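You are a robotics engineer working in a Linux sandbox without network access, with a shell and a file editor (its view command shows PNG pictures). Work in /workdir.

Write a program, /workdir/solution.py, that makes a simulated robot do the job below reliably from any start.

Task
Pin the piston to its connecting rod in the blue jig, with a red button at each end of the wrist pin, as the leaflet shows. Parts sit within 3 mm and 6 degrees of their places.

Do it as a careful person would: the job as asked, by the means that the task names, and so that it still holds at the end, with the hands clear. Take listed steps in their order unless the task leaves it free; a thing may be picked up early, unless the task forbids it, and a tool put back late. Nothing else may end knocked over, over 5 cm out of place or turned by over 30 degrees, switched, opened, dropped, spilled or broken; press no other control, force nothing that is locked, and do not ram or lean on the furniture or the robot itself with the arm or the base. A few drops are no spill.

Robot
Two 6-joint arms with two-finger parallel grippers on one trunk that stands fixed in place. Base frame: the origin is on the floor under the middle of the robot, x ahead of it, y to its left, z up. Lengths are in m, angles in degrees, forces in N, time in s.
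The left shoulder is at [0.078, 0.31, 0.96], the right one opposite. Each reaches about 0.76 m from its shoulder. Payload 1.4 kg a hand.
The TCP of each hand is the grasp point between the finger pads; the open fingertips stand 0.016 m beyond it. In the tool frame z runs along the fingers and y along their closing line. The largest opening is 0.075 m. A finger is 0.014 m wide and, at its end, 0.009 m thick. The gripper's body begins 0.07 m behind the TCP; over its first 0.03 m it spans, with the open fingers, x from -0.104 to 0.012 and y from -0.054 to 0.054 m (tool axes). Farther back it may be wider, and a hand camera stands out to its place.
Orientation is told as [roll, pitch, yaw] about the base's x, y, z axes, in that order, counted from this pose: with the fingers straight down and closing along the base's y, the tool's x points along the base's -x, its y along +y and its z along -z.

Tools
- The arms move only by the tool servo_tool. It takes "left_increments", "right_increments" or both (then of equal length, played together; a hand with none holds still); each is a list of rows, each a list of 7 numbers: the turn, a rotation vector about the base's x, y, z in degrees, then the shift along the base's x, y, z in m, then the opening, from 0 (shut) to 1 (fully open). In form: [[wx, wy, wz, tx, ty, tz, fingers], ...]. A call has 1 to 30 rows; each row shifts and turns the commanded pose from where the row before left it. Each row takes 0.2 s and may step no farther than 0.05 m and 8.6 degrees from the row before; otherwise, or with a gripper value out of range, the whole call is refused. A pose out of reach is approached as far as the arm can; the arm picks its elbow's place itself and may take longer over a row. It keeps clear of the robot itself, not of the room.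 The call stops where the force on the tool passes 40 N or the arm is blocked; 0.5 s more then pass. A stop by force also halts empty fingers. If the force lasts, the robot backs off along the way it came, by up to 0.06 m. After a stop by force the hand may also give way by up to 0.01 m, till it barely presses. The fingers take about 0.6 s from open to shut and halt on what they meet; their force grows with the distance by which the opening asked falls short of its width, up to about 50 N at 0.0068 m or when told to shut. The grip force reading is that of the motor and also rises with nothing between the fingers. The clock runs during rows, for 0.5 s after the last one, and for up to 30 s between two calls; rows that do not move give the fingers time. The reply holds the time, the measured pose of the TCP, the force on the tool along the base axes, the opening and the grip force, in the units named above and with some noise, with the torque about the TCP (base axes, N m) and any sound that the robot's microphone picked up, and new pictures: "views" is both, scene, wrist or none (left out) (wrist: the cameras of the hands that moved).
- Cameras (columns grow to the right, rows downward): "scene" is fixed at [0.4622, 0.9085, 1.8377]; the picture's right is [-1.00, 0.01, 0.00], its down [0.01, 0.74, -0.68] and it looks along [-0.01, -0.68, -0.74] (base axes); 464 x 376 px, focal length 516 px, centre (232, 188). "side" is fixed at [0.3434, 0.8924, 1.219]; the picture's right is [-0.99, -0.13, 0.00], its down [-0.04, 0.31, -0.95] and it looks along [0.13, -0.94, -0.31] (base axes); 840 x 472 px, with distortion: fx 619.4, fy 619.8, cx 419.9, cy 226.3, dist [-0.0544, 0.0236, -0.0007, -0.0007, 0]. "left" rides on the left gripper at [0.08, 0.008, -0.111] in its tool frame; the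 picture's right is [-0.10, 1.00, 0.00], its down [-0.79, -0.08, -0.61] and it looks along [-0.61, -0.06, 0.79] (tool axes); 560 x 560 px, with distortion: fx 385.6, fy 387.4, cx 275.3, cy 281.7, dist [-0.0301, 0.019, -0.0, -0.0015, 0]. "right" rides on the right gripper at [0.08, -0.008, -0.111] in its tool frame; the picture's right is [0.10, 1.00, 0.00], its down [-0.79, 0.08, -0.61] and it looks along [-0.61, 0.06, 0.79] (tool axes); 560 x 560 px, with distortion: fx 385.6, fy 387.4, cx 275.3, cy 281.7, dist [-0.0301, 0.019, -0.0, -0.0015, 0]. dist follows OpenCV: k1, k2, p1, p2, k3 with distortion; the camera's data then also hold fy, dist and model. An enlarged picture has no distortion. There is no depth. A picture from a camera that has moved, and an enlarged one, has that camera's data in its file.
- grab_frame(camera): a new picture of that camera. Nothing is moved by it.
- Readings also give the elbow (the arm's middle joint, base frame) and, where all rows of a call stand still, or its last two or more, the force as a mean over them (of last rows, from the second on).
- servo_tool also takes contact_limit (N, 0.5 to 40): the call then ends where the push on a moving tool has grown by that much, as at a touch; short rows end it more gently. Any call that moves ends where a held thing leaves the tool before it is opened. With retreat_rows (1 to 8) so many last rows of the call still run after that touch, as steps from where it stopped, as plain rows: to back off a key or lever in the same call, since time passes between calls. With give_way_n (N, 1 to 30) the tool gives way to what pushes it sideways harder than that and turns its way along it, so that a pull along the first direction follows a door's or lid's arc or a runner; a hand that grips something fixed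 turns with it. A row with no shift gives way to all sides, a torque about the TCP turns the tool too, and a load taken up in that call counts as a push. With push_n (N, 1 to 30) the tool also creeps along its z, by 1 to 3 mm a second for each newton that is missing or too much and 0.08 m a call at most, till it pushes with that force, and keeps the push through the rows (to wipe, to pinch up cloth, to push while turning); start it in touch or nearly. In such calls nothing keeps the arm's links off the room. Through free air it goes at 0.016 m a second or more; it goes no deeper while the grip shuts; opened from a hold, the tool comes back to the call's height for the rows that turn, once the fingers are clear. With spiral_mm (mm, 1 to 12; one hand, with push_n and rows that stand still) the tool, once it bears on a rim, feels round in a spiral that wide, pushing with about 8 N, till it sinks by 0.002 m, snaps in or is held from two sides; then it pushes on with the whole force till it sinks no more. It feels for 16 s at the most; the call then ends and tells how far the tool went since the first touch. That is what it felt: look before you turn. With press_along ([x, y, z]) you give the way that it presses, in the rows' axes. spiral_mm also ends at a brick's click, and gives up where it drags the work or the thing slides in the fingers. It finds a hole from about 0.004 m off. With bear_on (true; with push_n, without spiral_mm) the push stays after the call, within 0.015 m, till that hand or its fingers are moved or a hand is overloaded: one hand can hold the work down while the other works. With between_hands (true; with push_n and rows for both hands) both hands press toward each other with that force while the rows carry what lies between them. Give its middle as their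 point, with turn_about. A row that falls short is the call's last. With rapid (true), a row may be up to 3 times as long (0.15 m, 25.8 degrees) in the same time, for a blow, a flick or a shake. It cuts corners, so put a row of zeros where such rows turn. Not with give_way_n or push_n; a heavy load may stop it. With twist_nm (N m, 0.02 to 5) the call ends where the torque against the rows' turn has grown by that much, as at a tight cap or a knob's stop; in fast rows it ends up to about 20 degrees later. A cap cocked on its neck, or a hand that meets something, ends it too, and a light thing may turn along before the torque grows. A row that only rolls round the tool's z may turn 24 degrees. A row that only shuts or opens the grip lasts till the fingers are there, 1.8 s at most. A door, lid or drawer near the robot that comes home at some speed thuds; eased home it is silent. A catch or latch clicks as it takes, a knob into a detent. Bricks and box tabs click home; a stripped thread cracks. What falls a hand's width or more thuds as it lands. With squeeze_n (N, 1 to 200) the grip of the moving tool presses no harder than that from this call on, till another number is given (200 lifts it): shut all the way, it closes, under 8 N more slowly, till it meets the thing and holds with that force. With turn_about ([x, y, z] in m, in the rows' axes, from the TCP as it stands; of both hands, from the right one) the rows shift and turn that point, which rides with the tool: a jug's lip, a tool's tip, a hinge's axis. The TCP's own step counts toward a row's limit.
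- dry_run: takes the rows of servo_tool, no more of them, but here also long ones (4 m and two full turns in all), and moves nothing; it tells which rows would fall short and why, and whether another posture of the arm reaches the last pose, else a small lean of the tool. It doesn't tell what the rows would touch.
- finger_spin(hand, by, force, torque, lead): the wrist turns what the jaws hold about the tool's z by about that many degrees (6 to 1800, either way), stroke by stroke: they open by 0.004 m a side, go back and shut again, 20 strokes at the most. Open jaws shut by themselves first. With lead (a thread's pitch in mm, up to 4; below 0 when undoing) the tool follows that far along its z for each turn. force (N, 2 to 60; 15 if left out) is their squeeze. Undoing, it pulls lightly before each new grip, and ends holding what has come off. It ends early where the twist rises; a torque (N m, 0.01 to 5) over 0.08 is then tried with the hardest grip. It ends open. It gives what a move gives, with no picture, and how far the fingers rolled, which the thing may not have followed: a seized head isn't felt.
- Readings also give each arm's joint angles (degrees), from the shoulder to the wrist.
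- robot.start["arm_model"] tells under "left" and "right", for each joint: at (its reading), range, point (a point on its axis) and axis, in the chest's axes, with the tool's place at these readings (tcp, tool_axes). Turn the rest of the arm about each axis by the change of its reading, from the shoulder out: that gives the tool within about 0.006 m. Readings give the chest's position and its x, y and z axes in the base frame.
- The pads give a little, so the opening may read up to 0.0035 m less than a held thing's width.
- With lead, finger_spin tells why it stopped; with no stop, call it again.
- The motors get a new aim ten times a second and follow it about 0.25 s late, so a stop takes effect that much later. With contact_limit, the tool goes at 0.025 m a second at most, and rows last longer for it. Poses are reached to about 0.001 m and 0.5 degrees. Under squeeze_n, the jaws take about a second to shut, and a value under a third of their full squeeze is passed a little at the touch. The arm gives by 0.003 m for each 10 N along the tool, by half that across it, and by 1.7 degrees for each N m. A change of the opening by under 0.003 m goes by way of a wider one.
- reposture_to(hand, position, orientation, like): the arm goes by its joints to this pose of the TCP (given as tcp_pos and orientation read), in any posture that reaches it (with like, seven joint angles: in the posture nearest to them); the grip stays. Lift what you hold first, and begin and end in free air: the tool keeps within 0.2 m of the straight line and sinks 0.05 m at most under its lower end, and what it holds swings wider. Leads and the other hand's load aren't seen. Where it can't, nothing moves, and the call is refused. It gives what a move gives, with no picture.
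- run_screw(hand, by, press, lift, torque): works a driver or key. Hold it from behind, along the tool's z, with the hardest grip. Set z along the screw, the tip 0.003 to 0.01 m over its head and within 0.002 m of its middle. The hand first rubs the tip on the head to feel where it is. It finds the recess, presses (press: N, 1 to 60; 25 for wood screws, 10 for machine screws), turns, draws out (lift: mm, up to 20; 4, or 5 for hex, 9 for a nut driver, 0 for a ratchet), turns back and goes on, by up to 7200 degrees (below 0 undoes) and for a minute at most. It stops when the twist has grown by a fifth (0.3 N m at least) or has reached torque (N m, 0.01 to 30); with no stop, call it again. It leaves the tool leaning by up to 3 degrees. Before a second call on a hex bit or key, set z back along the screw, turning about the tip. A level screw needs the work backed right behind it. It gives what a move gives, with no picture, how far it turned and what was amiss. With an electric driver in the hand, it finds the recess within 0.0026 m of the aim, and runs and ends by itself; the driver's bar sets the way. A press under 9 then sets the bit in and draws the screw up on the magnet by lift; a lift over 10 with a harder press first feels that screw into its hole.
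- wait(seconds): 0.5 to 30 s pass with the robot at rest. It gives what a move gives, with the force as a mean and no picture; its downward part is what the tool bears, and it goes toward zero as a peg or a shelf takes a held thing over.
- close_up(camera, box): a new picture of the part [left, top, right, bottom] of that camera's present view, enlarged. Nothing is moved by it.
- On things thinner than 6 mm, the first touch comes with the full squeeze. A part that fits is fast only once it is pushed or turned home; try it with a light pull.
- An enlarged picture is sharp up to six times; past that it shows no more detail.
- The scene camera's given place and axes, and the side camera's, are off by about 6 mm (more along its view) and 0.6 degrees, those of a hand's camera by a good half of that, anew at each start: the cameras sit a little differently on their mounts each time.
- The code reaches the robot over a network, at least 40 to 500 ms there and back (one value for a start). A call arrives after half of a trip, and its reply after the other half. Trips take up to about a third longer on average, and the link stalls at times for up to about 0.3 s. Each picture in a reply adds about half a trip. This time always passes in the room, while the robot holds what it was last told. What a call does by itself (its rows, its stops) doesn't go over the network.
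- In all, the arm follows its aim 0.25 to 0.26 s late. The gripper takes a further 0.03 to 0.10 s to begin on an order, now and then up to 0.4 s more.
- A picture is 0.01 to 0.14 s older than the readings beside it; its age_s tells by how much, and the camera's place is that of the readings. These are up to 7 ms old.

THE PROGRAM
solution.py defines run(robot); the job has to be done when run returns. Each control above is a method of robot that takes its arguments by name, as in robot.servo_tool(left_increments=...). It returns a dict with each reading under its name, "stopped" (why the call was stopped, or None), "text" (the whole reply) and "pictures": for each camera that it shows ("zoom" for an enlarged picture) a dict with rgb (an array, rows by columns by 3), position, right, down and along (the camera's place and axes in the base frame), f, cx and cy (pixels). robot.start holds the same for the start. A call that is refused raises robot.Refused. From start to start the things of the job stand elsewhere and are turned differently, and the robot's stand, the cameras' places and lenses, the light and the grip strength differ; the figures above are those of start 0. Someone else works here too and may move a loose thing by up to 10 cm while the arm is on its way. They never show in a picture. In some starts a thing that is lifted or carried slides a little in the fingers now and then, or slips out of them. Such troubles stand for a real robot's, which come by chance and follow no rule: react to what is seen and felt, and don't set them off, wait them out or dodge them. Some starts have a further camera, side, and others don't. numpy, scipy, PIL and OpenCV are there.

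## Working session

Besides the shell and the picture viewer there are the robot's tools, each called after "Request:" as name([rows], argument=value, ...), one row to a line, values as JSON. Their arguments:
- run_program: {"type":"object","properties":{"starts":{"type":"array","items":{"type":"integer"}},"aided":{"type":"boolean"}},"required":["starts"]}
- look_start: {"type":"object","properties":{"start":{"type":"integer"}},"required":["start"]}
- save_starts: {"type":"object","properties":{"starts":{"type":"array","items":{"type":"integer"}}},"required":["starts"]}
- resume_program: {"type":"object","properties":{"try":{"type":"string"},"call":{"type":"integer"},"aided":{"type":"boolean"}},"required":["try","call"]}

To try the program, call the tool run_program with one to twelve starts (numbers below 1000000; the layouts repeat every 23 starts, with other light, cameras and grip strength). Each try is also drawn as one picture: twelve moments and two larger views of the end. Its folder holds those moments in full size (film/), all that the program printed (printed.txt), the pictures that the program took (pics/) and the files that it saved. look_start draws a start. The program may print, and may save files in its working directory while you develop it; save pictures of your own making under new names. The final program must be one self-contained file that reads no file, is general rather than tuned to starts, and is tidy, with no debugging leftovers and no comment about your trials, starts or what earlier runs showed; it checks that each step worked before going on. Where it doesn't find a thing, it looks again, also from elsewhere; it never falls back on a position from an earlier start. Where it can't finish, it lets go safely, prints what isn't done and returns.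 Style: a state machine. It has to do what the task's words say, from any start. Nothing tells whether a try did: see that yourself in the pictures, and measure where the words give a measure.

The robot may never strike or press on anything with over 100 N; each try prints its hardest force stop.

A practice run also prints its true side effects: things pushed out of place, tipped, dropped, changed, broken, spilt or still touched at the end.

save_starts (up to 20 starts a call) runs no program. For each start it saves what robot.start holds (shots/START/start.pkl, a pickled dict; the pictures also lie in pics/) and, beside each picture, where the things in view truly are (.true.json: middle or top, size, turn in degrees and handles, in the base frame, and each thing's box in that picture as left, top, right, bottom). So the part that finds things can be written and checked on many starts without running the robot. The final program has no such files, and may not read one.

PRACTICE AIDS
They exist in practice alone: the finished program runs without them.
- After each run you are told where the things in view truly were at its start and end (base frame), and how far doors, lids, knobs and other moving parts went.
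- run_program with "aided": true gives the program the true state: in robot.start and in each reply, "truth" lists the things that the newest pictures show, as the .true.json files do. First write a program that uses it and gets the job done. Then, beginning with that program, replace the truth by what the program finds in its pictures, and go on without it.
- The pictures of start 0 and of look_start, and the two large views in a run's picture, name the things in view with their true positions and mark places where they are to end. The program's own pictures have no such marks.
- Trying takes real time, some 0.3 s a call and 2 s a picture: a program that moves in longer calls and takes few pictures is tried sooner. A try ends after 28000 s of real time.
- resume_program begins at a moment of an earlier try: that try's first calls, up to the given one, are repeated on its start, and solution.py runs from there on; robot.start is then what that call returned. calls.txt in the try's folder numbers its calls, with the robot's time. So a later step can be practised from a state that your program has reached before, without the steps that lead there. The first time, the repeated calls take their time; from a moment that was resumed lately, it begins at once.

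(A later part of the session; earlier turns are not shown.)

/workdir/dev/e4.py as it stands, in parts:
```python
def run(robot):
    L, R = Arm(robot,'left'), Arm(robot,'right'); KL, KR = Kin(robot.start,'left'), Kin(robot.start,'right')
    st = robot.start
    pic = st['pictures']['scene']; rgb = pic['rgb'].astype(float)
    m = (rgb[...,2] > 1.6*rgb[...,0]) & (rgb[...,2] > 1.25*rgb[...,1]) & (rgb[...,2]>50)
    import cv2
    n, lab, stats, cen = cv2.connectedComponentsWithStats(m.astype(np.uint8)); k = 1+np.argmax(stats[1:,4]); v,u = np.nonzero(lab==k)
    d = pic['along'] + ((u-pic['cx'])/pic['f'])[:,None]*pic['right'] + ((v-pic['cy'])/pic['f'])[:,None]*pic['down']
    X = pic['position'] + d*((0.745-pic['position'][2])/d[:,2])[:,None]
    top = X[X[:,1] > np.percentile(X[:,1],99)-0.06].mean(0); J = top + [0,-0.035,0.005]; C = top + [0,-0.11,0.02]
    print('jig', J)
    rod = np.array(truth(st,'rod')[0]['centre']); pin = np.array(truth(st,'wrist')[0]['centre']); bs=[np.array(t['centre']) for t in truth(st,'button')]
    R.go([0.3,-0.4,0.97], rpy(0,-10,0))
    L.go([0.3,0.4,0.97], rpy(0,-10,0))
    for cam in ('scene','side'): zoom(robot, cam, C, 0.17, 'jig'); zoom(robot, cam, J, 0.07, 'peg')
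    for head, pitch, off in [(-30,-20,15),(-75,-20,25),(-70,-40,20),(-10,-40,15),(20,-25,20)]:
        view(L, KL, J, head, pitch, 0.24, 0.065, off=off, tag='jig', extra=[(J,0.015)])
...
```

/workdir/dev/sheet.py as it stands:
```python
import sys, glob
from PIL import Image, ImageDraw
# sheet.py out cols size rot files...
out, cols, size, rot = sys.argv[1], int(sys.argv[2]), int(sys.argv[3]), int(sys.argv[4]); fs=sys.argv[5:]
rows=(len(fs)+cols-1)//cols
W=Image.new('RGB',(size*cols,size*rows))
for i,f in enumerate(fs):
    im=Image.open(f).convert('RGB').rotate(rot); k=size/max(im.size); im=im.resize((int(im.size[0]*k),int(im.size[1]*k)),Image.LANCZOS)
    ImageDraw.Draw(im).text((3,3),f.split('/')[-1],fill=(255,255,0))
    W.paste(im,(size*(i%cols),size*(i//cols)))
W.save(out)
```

Request:
run_program(starts=[19,11], aided=true)

```text
start 19: the program ran to its end; ended at 68 s after 57 calls; force stops 0; side effects: none; picture: runs/007_start19/film.png
truly, at the start (base frame, m): red pin button middle [0.302, -0.028, 0.739], turned -106.0 degrees; forged piston middle [0.379, 0.22, 0.759], turned -143.0 degrees; bushed connecting rod middle [0.394, -0.337, 0.742], turned 0.0 degrees; steel wrist pin middle [0.439, 0.028, 0.761], turned -97.0 degrees; red pin button middle [0.383, -0.155, 0.739], turned -80.0 degrees; scrap tray middle [0.375, 0.331, 0.744], turned -90.0 degrees; rusty gear middle [0.525, 0.37, 0.764], turned -90.0 degrees; gear carton middle [0.525, 0.37, 0.74], turned -90.0 degrees; piston leaflet middle [0.715, -0.001, 0.863], turned -87.0 degrees; black cover nut middle [0.492, 0.477, 0.827], turned -90.0 degrees
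truly, at the end (base frame, m): red pin button middle [0.302, -0.028, 0.739], turned -106.0 degrees; forged piston middle [0.379, 0.22, 0.759], turned -143.0 degrees; bushed connecting rod middle [0.394, -0.337, 0.742], turned 0.0 degrees; steel wrist pin middle [0.439, 0.028, 0.761], turned -97.0 degrees; red pin button middle [0.383, -0.155, 0.739], turned -80.0 degrees; scrap tray middle [0.375, 0.331, 0.744], turned -90.0 degrees; rusty gear middle [0.525, 0.37, 0.764], turned -90.0 degrees; gear carton middle [0.525, 0.37, 0.74], turned -90.0 degrees; piston leaflet middle [0.715, -0.001, 0.863], turned -87.0 degrees; black cover nut middle [0.457, 0.477, 0.827], turned -90.0 degrees; black cover nut middle [0.492, 0.477, 0.827], turned -90.0 degrees; gold pump cover middle [0.475, 0.52, 0.814], turned -90.0 degrees; blue gear housing middle [0.475, 0.52, 0.792], turned -90.0 degrees
jig [ 0.5233904  -0.11184144  0.75      ]
skip jig -30 -20 0.24 False [ 0.498 -0.107  0.87 ]
skip jig -75 -20 0.24 False [ 0.501 -0.059  0.843]
skip jig -70 -40 0.24 True [ 0.49  -0.044  0.836]
skip jig -10 -40 0.24 True [ 0.459 -0.109  0.854]
skip jig 20 -25 0.24 False [ 0.479 -0.137  0.853]
skip pin 40 -40 0.24 True [ 0.376 -0.014  0.847]
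skip button 40 -40 0.24 True [ 0.32  -0.197  0.825]

start 11: the program ran to its end; ended at 83 s after 61 calls; force stops 0; side effects: none; picture: runs/007_start11/film.png
truly, at the start (base frame, m): red pin button middle [0.325, 0.107, 0.739], turned -152.0 degrees; forged piston middle [0.309, 0.369, 0.781], turned 38.0 degrees; bushed connecting rod middle [0.303, -0.223, 0.742], turned 82.0 degrees; steel wrist pin middle [0.273, 0.071, 0.761], turned 78.0 degrees; red pin button middle [0.395, -0.109, 0.739], turned 170.0 degrees; scrap tray middle [0.377, 0.438, 0.744], turned -92.0 degrees; piston leaflet middle [0.745, 0.0, 0.863], turned -96.0 degrees
truly, at the end (base frame, m): red pin button middle [0.325, 0.107, 0.739], turned -152.0 degrees; forged piston middle [0.309, 0.369, 0.781], turned 38.0 degrees; bushed connecting rod middle [0.303, -0.223, 0.742], turned 82.0 degrees; steel wrist pin middle [0.273, 0.071, 0.761], turned 78.0 degrees; red pin button middle [0.395, -0.109, 0.739], turned 170.0 degrees; piston leaflet middle [0.745, 0.0, 0.863], turned -96.0 degrees; scrap tray middle [0.377, 0.438, 0.744], turned -92.0 degrees; rusty gear middle [0.525, 0.47, 0.764], turned -90.0 degrees; gear carton middle [0.525, 0.47, 0.74], turned -90.0 degrees
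jig [0.50584814 0.08740684 0.75      ]
skip jig -75 -20 0.24 True [0.483 0.14  0.843]
skip jig -70 -40 0.24 True [0.473 0.155 0.836]
skip jig -10 -40 0.24 True [0.441 0.091 0.854]
skip jig 20 -25 0.24 True [0.461 0.063 0.853]
skip pin 40 -40 0.24 True [0.21  0.029 0.847]
skip button 40 -40 0.24 True [ 0.332 -0.151  0.825]
```

```bash
cd /workdir; d=$(ls -d runs/*_start19 | tail -1); ls $d/pics/*zoom.png | wc -l; python3 dev/sheet.py pics/a.png 4 480 0 $(ls $d/pics/*zoom.png | head -16);  python3 dev/sheet.py pics/b.png 4 480 0 $(ls $d/pics/*zoom.png | tail -n +18 | head -16)
```

```text
19
```

View /workdir/pics/a.png

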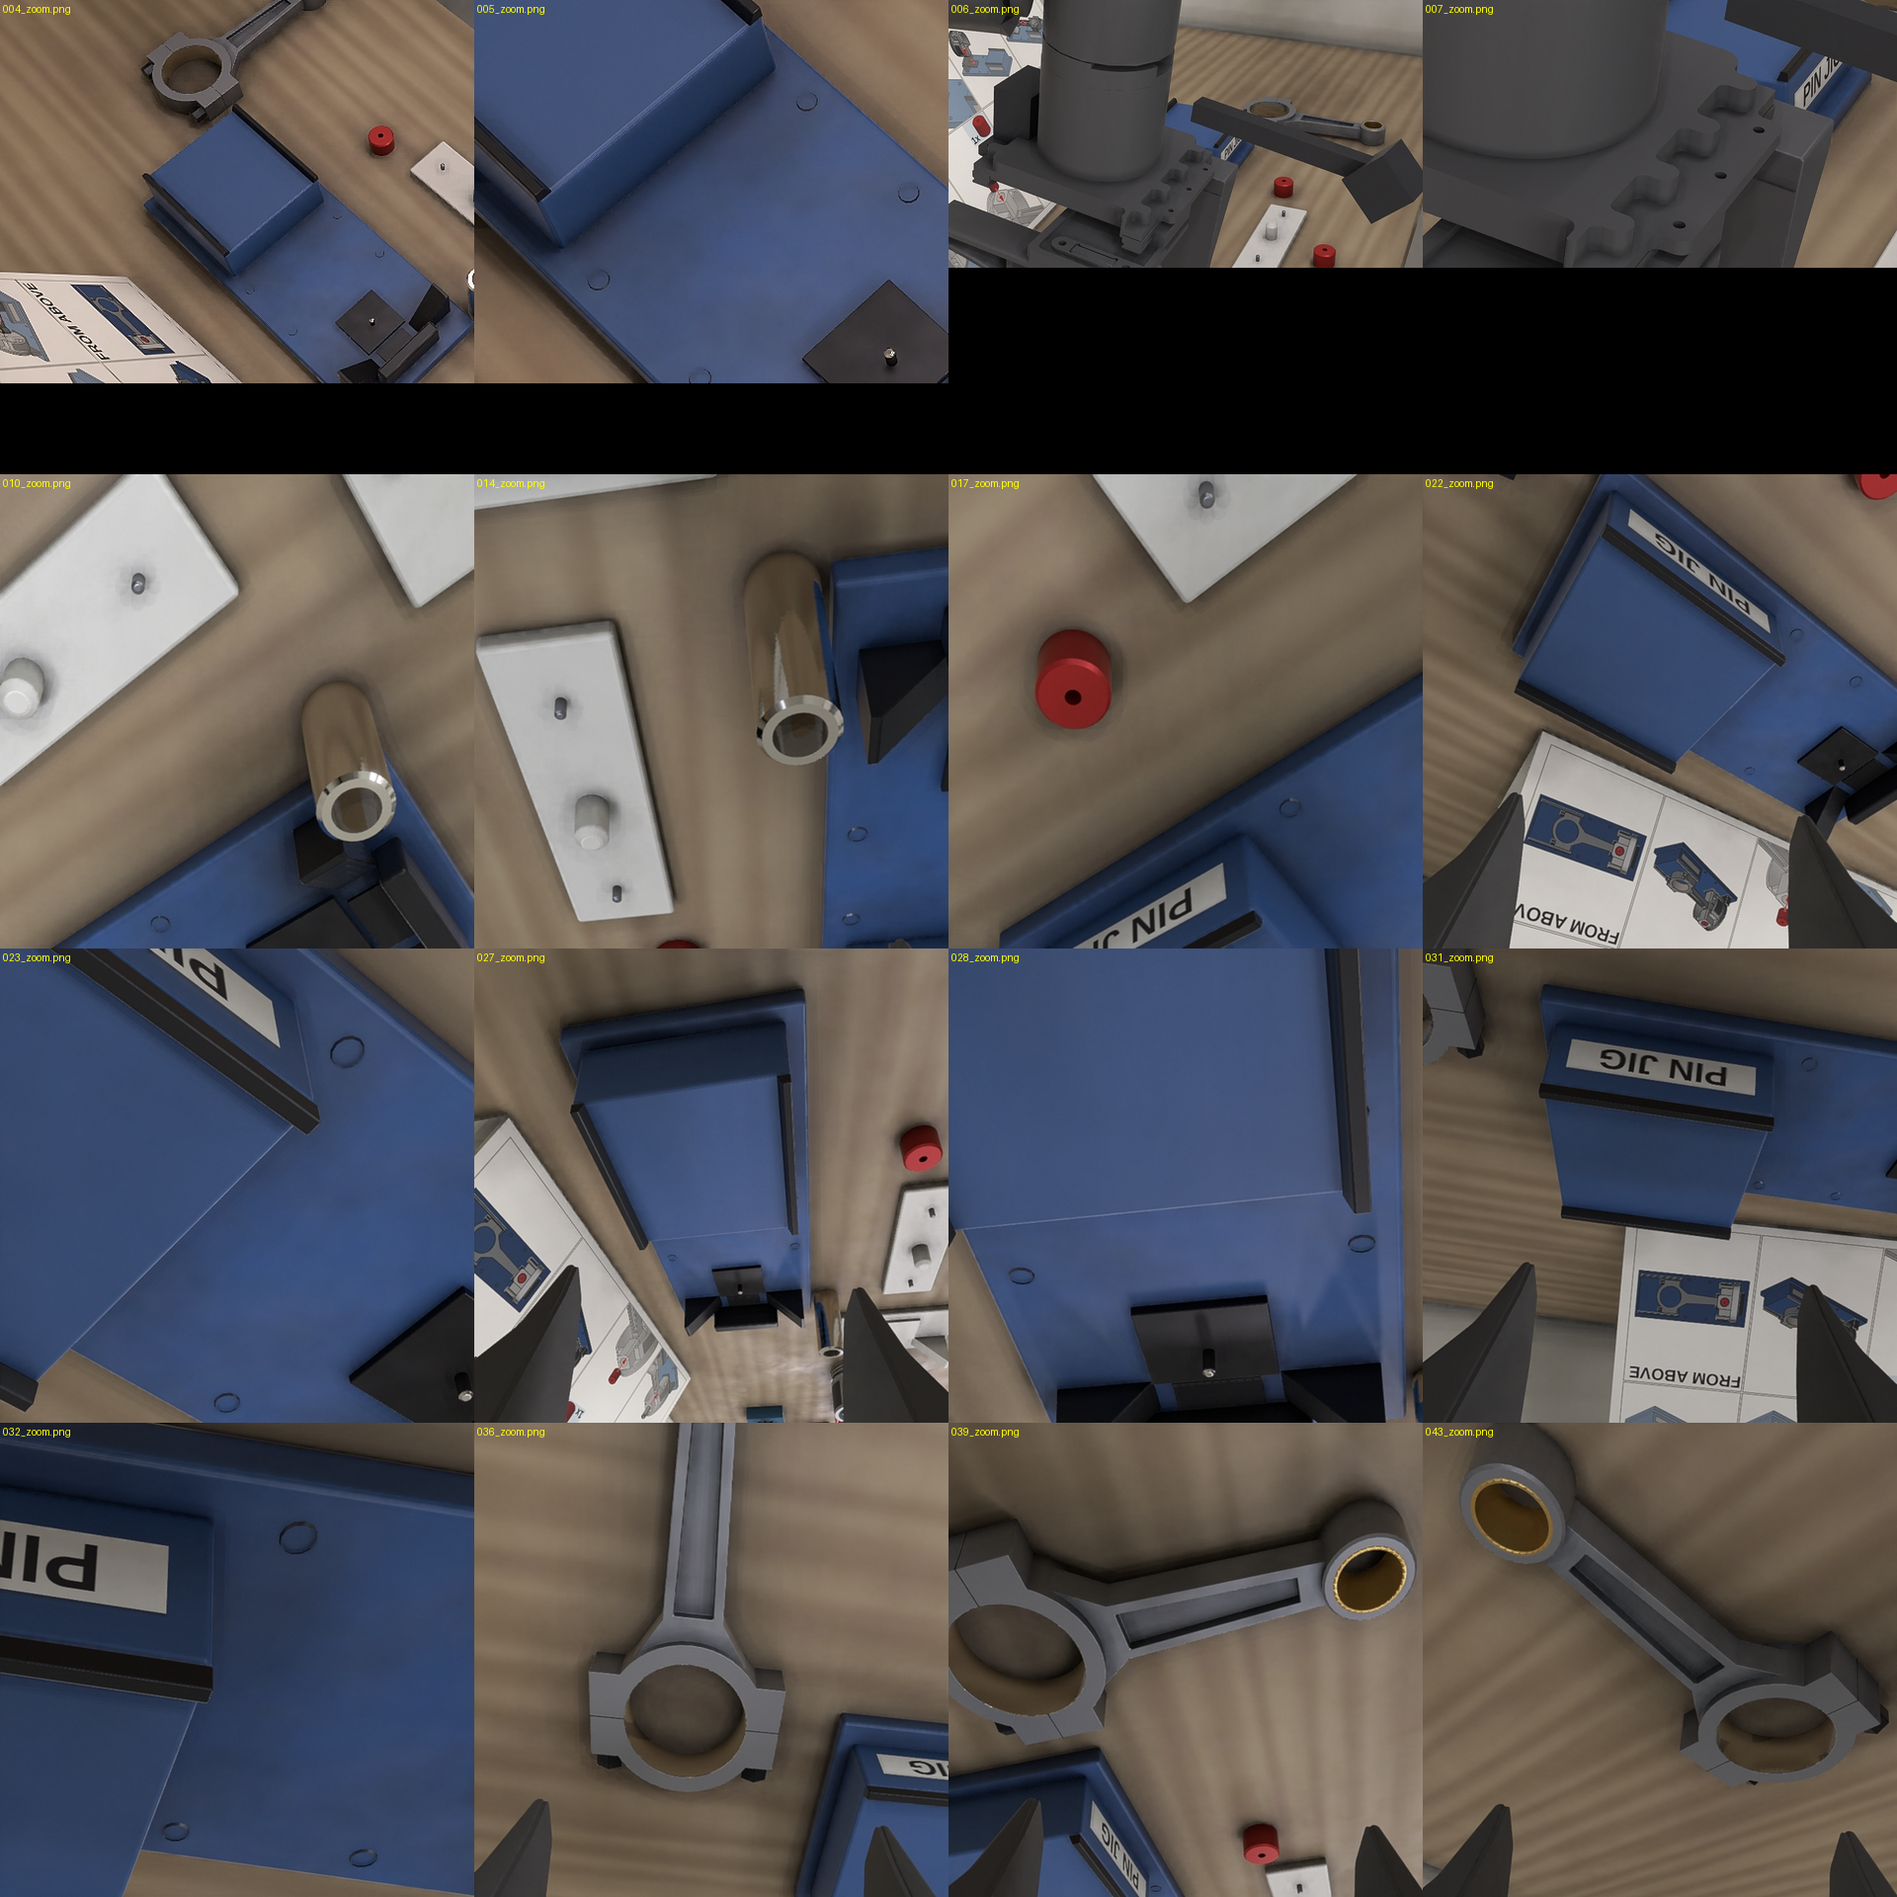

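```bash
cd /workdir; d=$(ls -d runs/*_start11 | tail -1); ls $d/pics/*.png | xargs -n1 basename | tr '\n' ' '; z=($(ls $d/pics/*zoom.png)); python3 dev/sheet.py pics/a.png 4 450 0 ${z[@]:2:7} $(ls $d/pics/*{left,right}.png | sort | tail -5)
```

```text
000_left.png 000_right.png 000_scene.png 000_side.png 004_zoom.png 005_zoom.png 006_zoom.png 007_zoom.png 009_left.png 011_zoom.png 012_zoom.png 014_left.png 015_zoom.png 018_left.png 019_zoom.png 021_left.png 022_zoom.png 026_right.png 027_zoom.png 028_zoom.png 031_right.png 032_zoom.png 033_zoom.png 035_right.png 036_zoom.png 037_zoom.png 040_right.png 041_zoom.png 043_right.png 044_zoom.png 047_right.png 048_zoom.png 050_right.png 051_zoom.png 054_right.png 055_zoom.png 057_right.png 058_zoom.png 064_right.png 066_right.png 069_right.png 070_left.png 072_left.png 
```

View /workdir/pics/a.png

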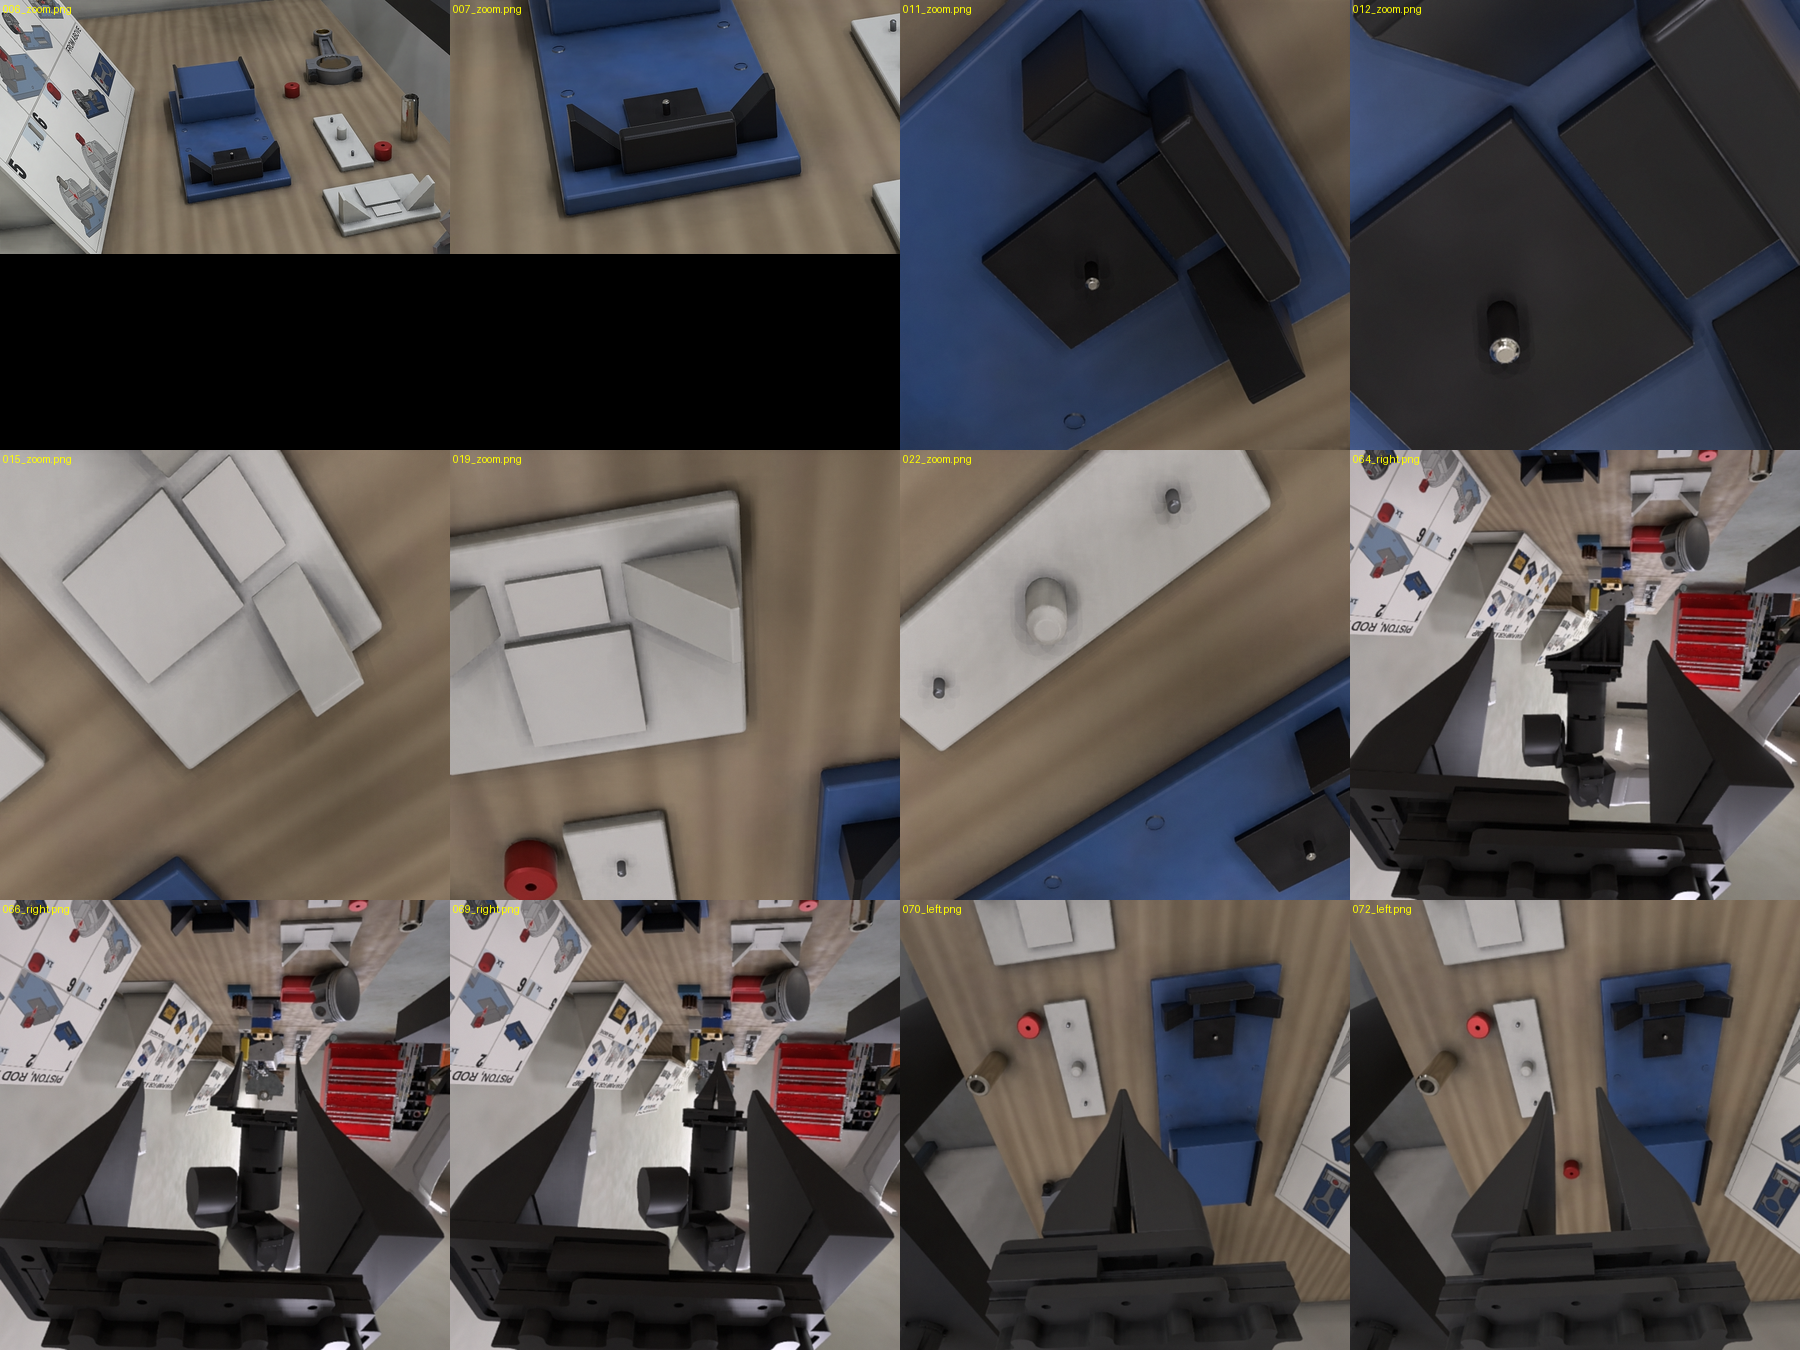

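```bash
mkdir -p /workdir/src; cd /workdir
cat > src/10_geom.py <<'EOF'
import itertools

import cv2
import numpy as np
from scipy.spatial.transform import Rotation

MM = 1e-3
X, Y, Z = np.eye(3)


# ---------------------------------------------------------------- poses

def unit(v):
    return v / np.maximum(np.linalg.norm(v, axis=-1, keepdims=True), 1e-12)


def turn(axis, degrees):
    return cv2.Rodrigues(unit(np.asarray(axis, float)) * np.radians(degrees))[0]


def rotvec(R):
    return Rotation.from_matrix(R).as_rotvec()


def pose(p=(0, 0, 0), R=None):
    T = np.eye(4)
    T[:3, 3] = p
    if R is not None:
        T[:3, :3] = R
    return T


def inv(T):
    return pose(-T[:3, :3].T @ T[:3, 3], T[:3, :3].T)


def apply(T, points):
    return np.asarray(points) @ T[:3, :3].T + T[:3, 3]


def moved(T, step):
    """T shifted by step[:3] and turned by step[3:] about its own origin."""
    step = np.r_[step, np.zeros(6 - len(step))]
    return pose(T[:3, 3] + step[:3], cv2.Rodrigues(step[3:])[0] @ T[:3, :3])


def gap(A, B):
    """The step that takes pose A to pose B."""
    return np.r_[B[:3, 3] - A[:3, 3], rotvec(B[:3, :3] @ A[:3, :3].T)]


def swing(a, b):
    """The smallest rotation that takes direction a to direction b."""
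    axis = np.cross(a, b)
    if np.linalg.norm(axis) < 1e-9:
        return np.eye(3) if a @ b > 0 else turn(np.cross(a, [0.6, 0.48, 0.64]), 180)
    return turn(axis, np.degrees(np.arctan2(np.linalg.norm(axis), a @ b)))


def angle(a, b):
    return np.degrees(np.arccos(np.clip(unit(a) @ unit(b), -1, 1)))


def heading(v):
    return np.degrees(np.arctan2(v[1], v[0]))


def wrap(degrees, period=360):
    return (degrees + period / 2) % period - period / 2


def spread(shift_mm, turn_degrees):
    """A covariance of a pose from its standard deviations."""
    return np.diag(np.r_[np.ones(3) * shift_mm * MM, np.radians(np.ones(3) * turn_degrees)] ** 2)


# ---------------------------------------------------------------- shapes

def circle(r, n=48, centre=(0, 0), span=None):
    a = np.arange(n) * 2 * np.pi / n if span is None else np.radians(np.linspace(*span, n))
    return np.c_[centre[0] + r * np.cos(a), centre[1] + r * np.sin(a)]


def rectangle(x0, x1, y0, y1, r=0.0):
    if r == 0:
        return np.array([[x1, y1], [x0, y1], [x0, y0], [x1, y0]], float)
    corners = rectangle(x0 + r, x1 - r, y0 + r, y1 - r)
    return np.vstack([circle(r, 4, c, (90 * i, 90 * i + 90)) for i, c in enumerate(corners)])


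def ring(outline, level, axis=2):
    return np.insert(np.asarray(outline, float), axis, level, axis=1)


class Shape:
    """Edges for matching pictures and convex solids for hiding and clearance. Built in mm."""

    def __init__(self):
        self.edge_list, self.solid_list, self.corner_list = [], [], []

    def loft(self, rings, edges=True, solid=True):
        P = np.array(rings, float) * MM
        Q = np.roll(P, -1, 1)
        area = np.cross(P[0] - P[0].mean(0), Q[0] - P[0].mean(0)).sum(0)
        sign = np.sign(area @ (P[-1].mean(0) - P[0].mean(0)))
        sides = unit(sign * np.cross(Q[1:] - P[:-1], P[1:] - Q[:-1]))
        cap = np.broadcast_to(unit(sign * area), (1, *P.shape[1:]))
        N = np.concatenate([-cap, sides, cap])
        if edges:
            for group in ((P, Q, N[:-1], N[1:]), (P[:-1], P[1:], np.roll(sides, 1, 1), sides)):
                self.edge_list.append(np.stack(group, -2).reshape(-1, 4, 3))
        if solid:
            normals = np.vstack([N[0, :1], N[-1, :1], sides.reshape(-1, 3)])
            self.solid_list.append(np.c_[normals, (P.reshape(-1, 3) @ normals.T).max(0)])
            self.corner_list.append(P.reshape(-1, 3))
        return self

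    def prism(self, outline, low, high, axis=2, **flags):
        return self.loft([ring(outline, low, axis), ring(outline, high, axis)], **flags)

    def box(self, x0, x1, y0, y1, z0, z1, r=0.0, **flags):
        if r == 0:
            return self.prism(rectangle(x0, x1, y0, y1), z0, z1, **flags)
        steps = [(r * (1 - np.sin(a)), r * (1 - np.cos(a))) for a in np.radians([5, 30, 60, 90])]
        levels = [(i, z0 + h) for i, h in steps] + [(i, z1 - h) for i, h in steps[::-1]]
        rings = [ring(rectangle(x0 + i, x1 - i, y0 + i, y1 - i, r - i), z) for i, z in levels]
        return self.loft(rings, solid=False).box(x0, x1, y0, y1, z0, z1, edges=False, inset=r / 2)

    def lathe(self, profile, centre=(0, 0), axis=2, n=48, **flags):
        return self.loft([ring(circle(r, n, centre), h, axis) for r, h in profile], **flags)

    def line(self, points, normals, closed=True):
        """An outline drawn on a face."""
        P = np.array(points, float) * MM
        N = np.broadcast_to(normals, P.shape)
        E = np.stack([P, np.roll(P, -1, 0), N, 0 * N], 1)
        self.edge_list.append(E if closed else E[:-1])
        return self

    def done(self):
        E = np.concatenate(self.edge_list)
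        self.a, self.b, self.n1, self.n2 = E.transpose(1, 0, 2)
        self.drawn = ~self.n2.any(1)
        self.crease = (self.n1 * self.n2).sum(1) < np.cos(np.radians(33))
        self.planes = np.vstack(self.solid_list)
        self.firsts = np.cumsum([0] + [len(s) for s in self.solid_list[:-1]])
        self.corners = np.vstack(self.corner_list)
        self.middle = (self.corners.min(0) + self.corners.max(0)) / 2
        self.radius = np.linalg.norm(self.corners - self.middle, axis=1).max()
        return self

    def distance(self, points):
        """A lower bound of the distance to the solids; negative inside."""
        d = points @ self.planes[:, :3].T - self.planes[:, 3]
        return np.maximum.reduceat(d, self.firsts, 1).min(1)

    def hides(self, points, eye, skin=0.15 * MM):
        """Whether the solids, shrunk by skin, stand between each point and the eye."""
        ray = eye - points
        along = np.clip(((self.middle - points) * ray).sum(1) / (ray * ray).sum(1), 0, 1)
        near = np.linalg.norm(points + along[:, None] * ray - self.middle, axis=1) < self.radius - min(skin, 0)
        hidden = np.zeros(len(points), bool)
        if near.any():
            planes = self.planes.astype(np.float32)
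            a = points[near].astype(np.float32) @ planes[:, :3].T - (planes[:, 3] - np.float32(skin))
            b = (self.planes[:, :3] @ eye - self.planes[:, 3] + skin).astype(np.float32)
            with np.errstate(divide='ignore', invalid='ignore'):
                t = a / (a - b)
            enter = np.maximum.reduceat(np.where(a > 0, np.where(b > 0, 2, t), 0), self.firsts, 1)
            leave = np.minimum.reduceat(np.where((b > 0) & (a <= 0), t, 1), self.firsts, 1)
            hidden[near] = (enter < leave).any(1)
        return hidden
EOF
python3 - <<'EOF'
s=open('/workdir/src/10_geom.py').read()
s=s.replace("""        return self.loft(rings, solid=False).box(x0, x1, y0, y1, z0, z1, edges=False, inset=r / 2)""","""        i = 0.45 * r
        return self.loft(rings, solid=False).box(x0 + i, x1 - i, y0 + i, y1 - i, z0 + i, z1 - i, edges=False)""")
open('/workdir/src/10_geom.py','w').write(s)
EOF
cat > src/30_fit.py <<'EOF'


# ---------------------------------------------------------------- fitting shapes to pictures

class Node:
    """A pose with its uncertainty, told in its parent's frame, and the shape that rides on it."""

    def __init__(self, local, cov, shape=None, parent=None, name=''):
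        self.local, self.cov, self.shape, self.parent, self.name = local, cov, shape, parent, name

    @property
    def T(self):
        return self.local if self.parent is None else self.parent.T @ self.local

    @property
    def p(self):
        return self.T[:3, 3]

    def chain(self):
        return [self] + ([] if self.parent is None else self.parent.chain())

    def place(self, T, cov, parent=None):
        self.local, self.cov, self.parent = T if parent is None else inv(parent.T) @ T, cov, parent

    def hides(self, points, eye, skin=0.15 * MM):
        back = inv(self.T)
        return self.shape.hides(apply(back, points), apply(back, eye), skin)


class View:
    """An undistorted picture and the node of the camera that took it."""

    def __init__(self, picture, camera):
        self.camera, self.rgb = camera, np.ascontiguousarray(picture['rgb'])
        self.f, self.centre = picture['f'], np.array([picture['cx'], picture['cy']]) - 0.5
        if 'dist' in picture:
            K = np.array([[self.f, 0, self.centre[0]], [0, picture['fy'], self.centre[1]], [0, 0, 1]])
            square = K.copy()
            square[1, 1] = self.f
            self.rgb = cv2.undistort(self.rgb, K, np.array(picture['dist'], float), None, square)
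        self.size = np.array(self.rgb.shape[1::-1])
        self.blurred = {}

    def smooth(self, scale):
        if scale not in self.blurred:
            self.blurred[scale] = cv2.GaussianBlur(self.rgb.astype(np.float32), (0, 0), 0.6 * scale)
        return self.blurred[scale]

    def project(self, points):
        q = apply(inv(self.camera.T), points)
        return self.centre + self.f * q[..., :2] / np.maximum(q[..., 2:], 1e-3)

    def rays(self, pixels):
        q = (np.asarray(pixels, float) - self.centre) / self.f
        return np.concatenate([q, np.ones_like(q[..., :1])], -1) @ self.camera.T[:3, :3].T

    def ground(self, pixels, height):
        d, eye = self.rays(pixels), self.camera.p
        return eye + d * (height - eye[2]) / np.minimum(d[..., 2:], -1e-3)

    def inside(self, pixels, margin=2):
        return ((pixels >= margin) & (pixels <= self.size - 1 - margin)).all(-1)

    def sample(self, image, pixels):
        pixels = np.asarray(pixels, np.float32)
        return cv2.remap(image, pixels, None, cv2.INTER_LINEAR, borderMode=cv2.BORDER_REPLICATE)


class Outline:
    """Evenly spaced points on those edges of a body that a view can see."""

    def __init__(self, view, body, screens=(), spacing=5.0, most=450):
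        self.view, self.body = view, body
        S, T, eye = body.shape, body.T, view.camera.p
        sight = unit(apply(inv(T), eye) - (S.a + S.b) / 2)
        front1, front2 = (S.n1 * sight).sum(1), (S.n2 * sight).sum(1)
        chosen = np.flatnonzero(np.where(S.drawn, front1 > 0.15, ((front1 > 0) != (front2 > 0)) | (S.crease & (front1 > 0))))
        ends = view.project(apply(T, np.stack([S.a[chosen], S.b[chosen]])))
        length = np.minimum(np.linalg.norm(ends[1] - ends[0], axis=1), 1500) + 1e-9
        total = np.cumsum(length)
        marks = np.arange(0.5, min(total[-1] / spacing, 6 * most)) * max(spacing, total[-1] / (6 * most))
        k = np.minimum(np.searchsorted(total, marks), len(total) - 1)
        edge, part = chosen[k], 1 - (total[k] - marks) / length[k]
        local = S.a[edge] + part[:, None] * (S.b - S.a)[edge]
        world = apply(T, local)
        keep = np.flatnonzero(view.inside(view.project(world)))
        keep = keep[::1 + len(keep) // (2 * most)]
        keep = keep[~body.hides(world[keep], eye)]
        for screen in screens:
            if screen is not body and len(keep):
                keep = keep[~screen.hides(world[keep], eye, screen.shape.skin)]
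        self.edge, self.part, self.local = edge[keep], part[keep], local[keep]
        self.pixels = view.project(world[keep])
        tangent = unit((ends[1] - ends[0])[k[keep]])
        self.normal = tangent[:, ::-1] * [1, -1]

    def __len__(self):
        return len(self.local)

    def contrast(self, reach, scale=1):
        """The colour step across the edges, at offsets of -reach to reach pixels."""
        n = int(np.ceil(reach / scale)) + 1
        offsets = np.arange(-n - 1, n + 2) * float(scale)
        tangent = self.normal[:, None, ::-1] * [1, -1]
        line = self.pixels[:, None] + offsets[:, None] * self.normal[:, None]
        image = self.view.smooth(scale)
        colour = sum(self.view.sample(image, line + k * scale * tangent) for k in (-1.5, 0, 1.5)) / 3
        step = (colour[:, 2:] - colour[:, :-2]) / (colour[:, 2:] + colour[:, :-2] + 50) * 2
        grey = step.mean(2, keepdims=True)
        return offsets[1:-1], np.sqrt(grey[..., 0] ** 2 + 4 * ((step - grey) ** 2).mean(2))

    def search(self, reach):
        """Find the picture's strongest edges across each point."""
        scale = 1 if reach <= 10 else 2 if reach <= 24 else 4
        offsets, g = self.contrast(reach, scale)
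        left, mid, right = g[:, :-2], g[:, 1:-1], g[:, 2:]
        peak = np.where((mid > left) & (mid >= right) & (mid > 0.025), mid, 0)
        best = np.argsort(-peak, 1)[:, :5]
        shift = 0.5 * (left - right) / np.minimum(left - 2 * mid + right, -1e-9)
        found = offsets[1:-1] + scale * np.clip(shift, -0.5, 0.5)
        strength = np.take_along_axis(peak, best, 1)
        self.found = np.take_along_axis(found, best, 1)
        self.strength = strength ** 2 / (strength ** 2 + 0.08 ** 2) * np.sqrt(strength / (strength[:, :1] + 1e-9))

    def misfit(self, width):
        """Each point's distance from the edge found for it, its weight, and its slope with the point's place."""
        view = self.view
        world, C = apply(self.body.T, self.local), view.camera.T
        q = apply(inv(C), world)
        depth = np.maximum(q[:, 2:], 1e-3)
        flat = q[:, :2] / depth
        offset = ((view.centre + view.f * flat - self.pixels) * self.normal).sum(1)
        miss = self.found - offset[:, None]
        odds = self.strength * np.exp(-0.5 * (miss / width) ** 2)
        total = odds.sum(1)
        slope = np.c_[self.normal, -(self.normal * flat).sum(1)] * view.f / depth @ C[:3, :3].T
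        return world, (odds * miss).sum(1) / (total + 1e-9), total / (total + 0.15), slope

    def agreement(self, width=1.2):
        """The share of points that lie on an edge of the picture."""
        return float(self.misfit(width)[2].mean()) if len(self) else 0.0


def node_slopes(outline, world, slope, index):
    """How the points' offsets change with each free node's pose."""
    J = np.zeros((len(world), 6 * len(index)))
    for sign, start in ((1, outline.body), (-1, outline.view.camera)):
        for node in start.chain():
            if node in index:
                axes = np.eye(3) if node.parent is None else node.parent.T[:3, :3]
                block = np.hstack([slope @ axes, np.cross(world - node.p, slope) @ axes])
                J[:, 6 * index[node]:6 * index[node] + 6] += sign * block
    return J


def fit(pairs, free, screens=(), reaches=(16, 8, 4, 3), spacing=5.0):
    """Move the free nodes till the bodies' edges lie on those of the views; returns the outlines."""
    index = {node: i for i, node in enumerate(free)}
    priors = [(node.local, np.linalg.inv(node.cov)) for node in free]
    for reach in reaches:
        outlines = [Outline(view, body, screens, spacing * (1.5 if reach > 10 else 1)) for view, body in pairs]
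        seen = [o for o in outlines if len(o) > 3]
        for o in seen:
            o.search(reach)
        for width in np.maximum(reach * np.array([0.5, 0.4, 0.3, 0.25, 0.2]), 0.8):
            H, g = np.zeros((6 * len(free),) * 2), np.zeros(6 * len(free))
            for i, (node, (mean, info)) in enumerate(zip(free, priors)):
                H[6 * i:6 * i + 6, 6 * i:6 * i + 6] = info
                g[6 * i:6 * i + 6] = info @ gap(node.local, mean)
            for o in seen:
                world, miss, weight, slope = o.misfit(width)
                J = node_slopes(o, world, slope, index)
                weight = weight / (1.0 + 0.5 * width ** 2) / max(1, len(o) / 100)
                H += J.T @ (J * weight[:, None])
                g += J.T @ (weight * miss)
            for node, step in zip(free, np.linalg.solve(H, g).reshape(-1, 6)):
                node.local = moved(node.local, step)
    cov = np.linalg.inv(H)
    for node, i in index.items():
        node.cov = cov[6 * i:6 * i + 6, 6 * i:6 * i + 6]
    return seen
EOF
sed -i 's/    def __init__(self):\n        self.edge_list/XX/' src/10_geom.py
python3 - <<'EOF'
s=open('/workdir/src/10_geom.py').read()
s=s.replace("""    def __init__(self):
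        self.edge_list,""","""    def __init__(self, skin=-0.3):
        self.skin = skin * MM
        self.edge_list,""")
open('/workdir/src/10_geom.py','w').write(s)
EOF
cat > dev/vt.py <<'EOF'
import pickle, glob, json, sys, time
from PIL import Image
for f in ('10_geom','30_fit'): exec(open(f'/workdir/src/{f}.py').read())
np.set_printoptions(precision=3, suppress=True, linewidth=160)
def campose(pic):
    R=np.c_[pic['right'],pic['down'],pic['along']]; u,_,vt=np.linalg.svd(R); return pose(pic['position'],u@vt)
def draw(view, bodies, screens=(), k=1.0, col=(0,255,0)):
    im=cv2.resize(view.rgb,None,fx=k,fy=k,interpolation=cv2.INTER_CUBIC)
    for b in bodies:
        o=Outline(view,b,screens,3/k,1500)
        for u in (o.pixels+0.5)*k-0.5: im[int(round(u[1])),int(round(u[0]))]=col
    return im
def sheet(ims, cols, out='/workdir/pics/a.png', size=None):
    if size: ims=[cv2.resize(i,None,fx=size/max(i.shape),fy=size/max(i.shape),interpolation=cv2.INTER_AREA) for i in ims]
    w=max(i.shape[1] for i in ims); h=max(i.shape[0] for i in ims)
    W=np.zeros((h*((len(ims)+cols-1)//cols),w*cols,3),np.uint8)
    for n,i in enumerate(ims): W[h*(n//cols):h*(n//cols)+i.shape[0],w*(n%cols):w*(n%cols)+i.shape[1]]=i
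    Image.fromarray(W).save(out)
def grid(view, k=1.6, step=50):
    im=cv2.resize(view.rgb,None,fx=k,fy=k,interpolation=cv2.INTER_CUBIC)
    for u in range(0,view.size[0],step):
        for v in range(0,view.size[1],step): cv2.drawMarker(im,(int(u*k),int(v*k)),(255,255,0),0,5)
        cv2.putText(im,str(u),(int(u*k),12),0,0.4,(255,255,0))
    for v in range(0,view.size[1],step): cv2.putText(im,str(v),(0,int(v*k)),0,0.4,(255,255,0))
    return im
def ortho(view, T, x0,x1,y0,y1,z,res=0.25):
    # picture resampled on plane z (mm) of frame T, with a 10 mm grid
    xs,ys=np.meshgrid(np.arange(x0,x1,res),np.arange(y1,y0,-res))
    im=view.sample(view.rgb,view.project(apply(T,np.stack([xs,ys,0*xs+z],-1)*MM))).copy()
    for x in range(int(np.ceil(x0/10))*10,int(x1),10):
        for y in range(int(np.ceil(y0/10))*10,int(y1),10): cv2.drawMarker(im,(int((x-x0)/res),int((y1-y)/res)),(255,255,0),0,3)
        if x%20==0: cv2.putText(im,str(x),(int((x-x0)/res),10),0,0.35,(255,255,0))
    for y in range(int(np.ceil(y0/20))*20,int(y1),20): cv2.putText(im,str(y),(0,int((y1-y)/res)),0,0.35,(255,255,0))
    return im
def load(run):
    return pickle.load(open(glob.glob(f'/workdir/runs/{run}/log.pkl')[0],'rb'))
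EOF
cat > dev/t2.py <<'EOF'
exec(open('/workdir/dev/vt.py').read())
log=load('007_start19')
ims=[]
tag,_,r=log[0]; v=View(r['pictures']['zoom'],Node(campose(r['pictures']['zoom']),None))
ims.append(ortho(v,pose([0.53,-0.12,0.73],turn(Z,-90)),-150,150,-80,80,12,0.33))
ims.append(ortho(v,pose([0.53,-0.12,0.73],turn(Z,-90)),-150,150,-80,80,52,0.33))
for tag,rd,r in log:
    if tag=='rod':
        p=r['pictures']['right']; v=View(p,Node(campose(p),None)); ims.append(ortho(v,pose([0.394,-0.337,0.73]),-150,150,-80,80,24,0.33))
sheet(ims[:4],2)
EOF
python3 dev/t2.py
```

```text
(no output)
```

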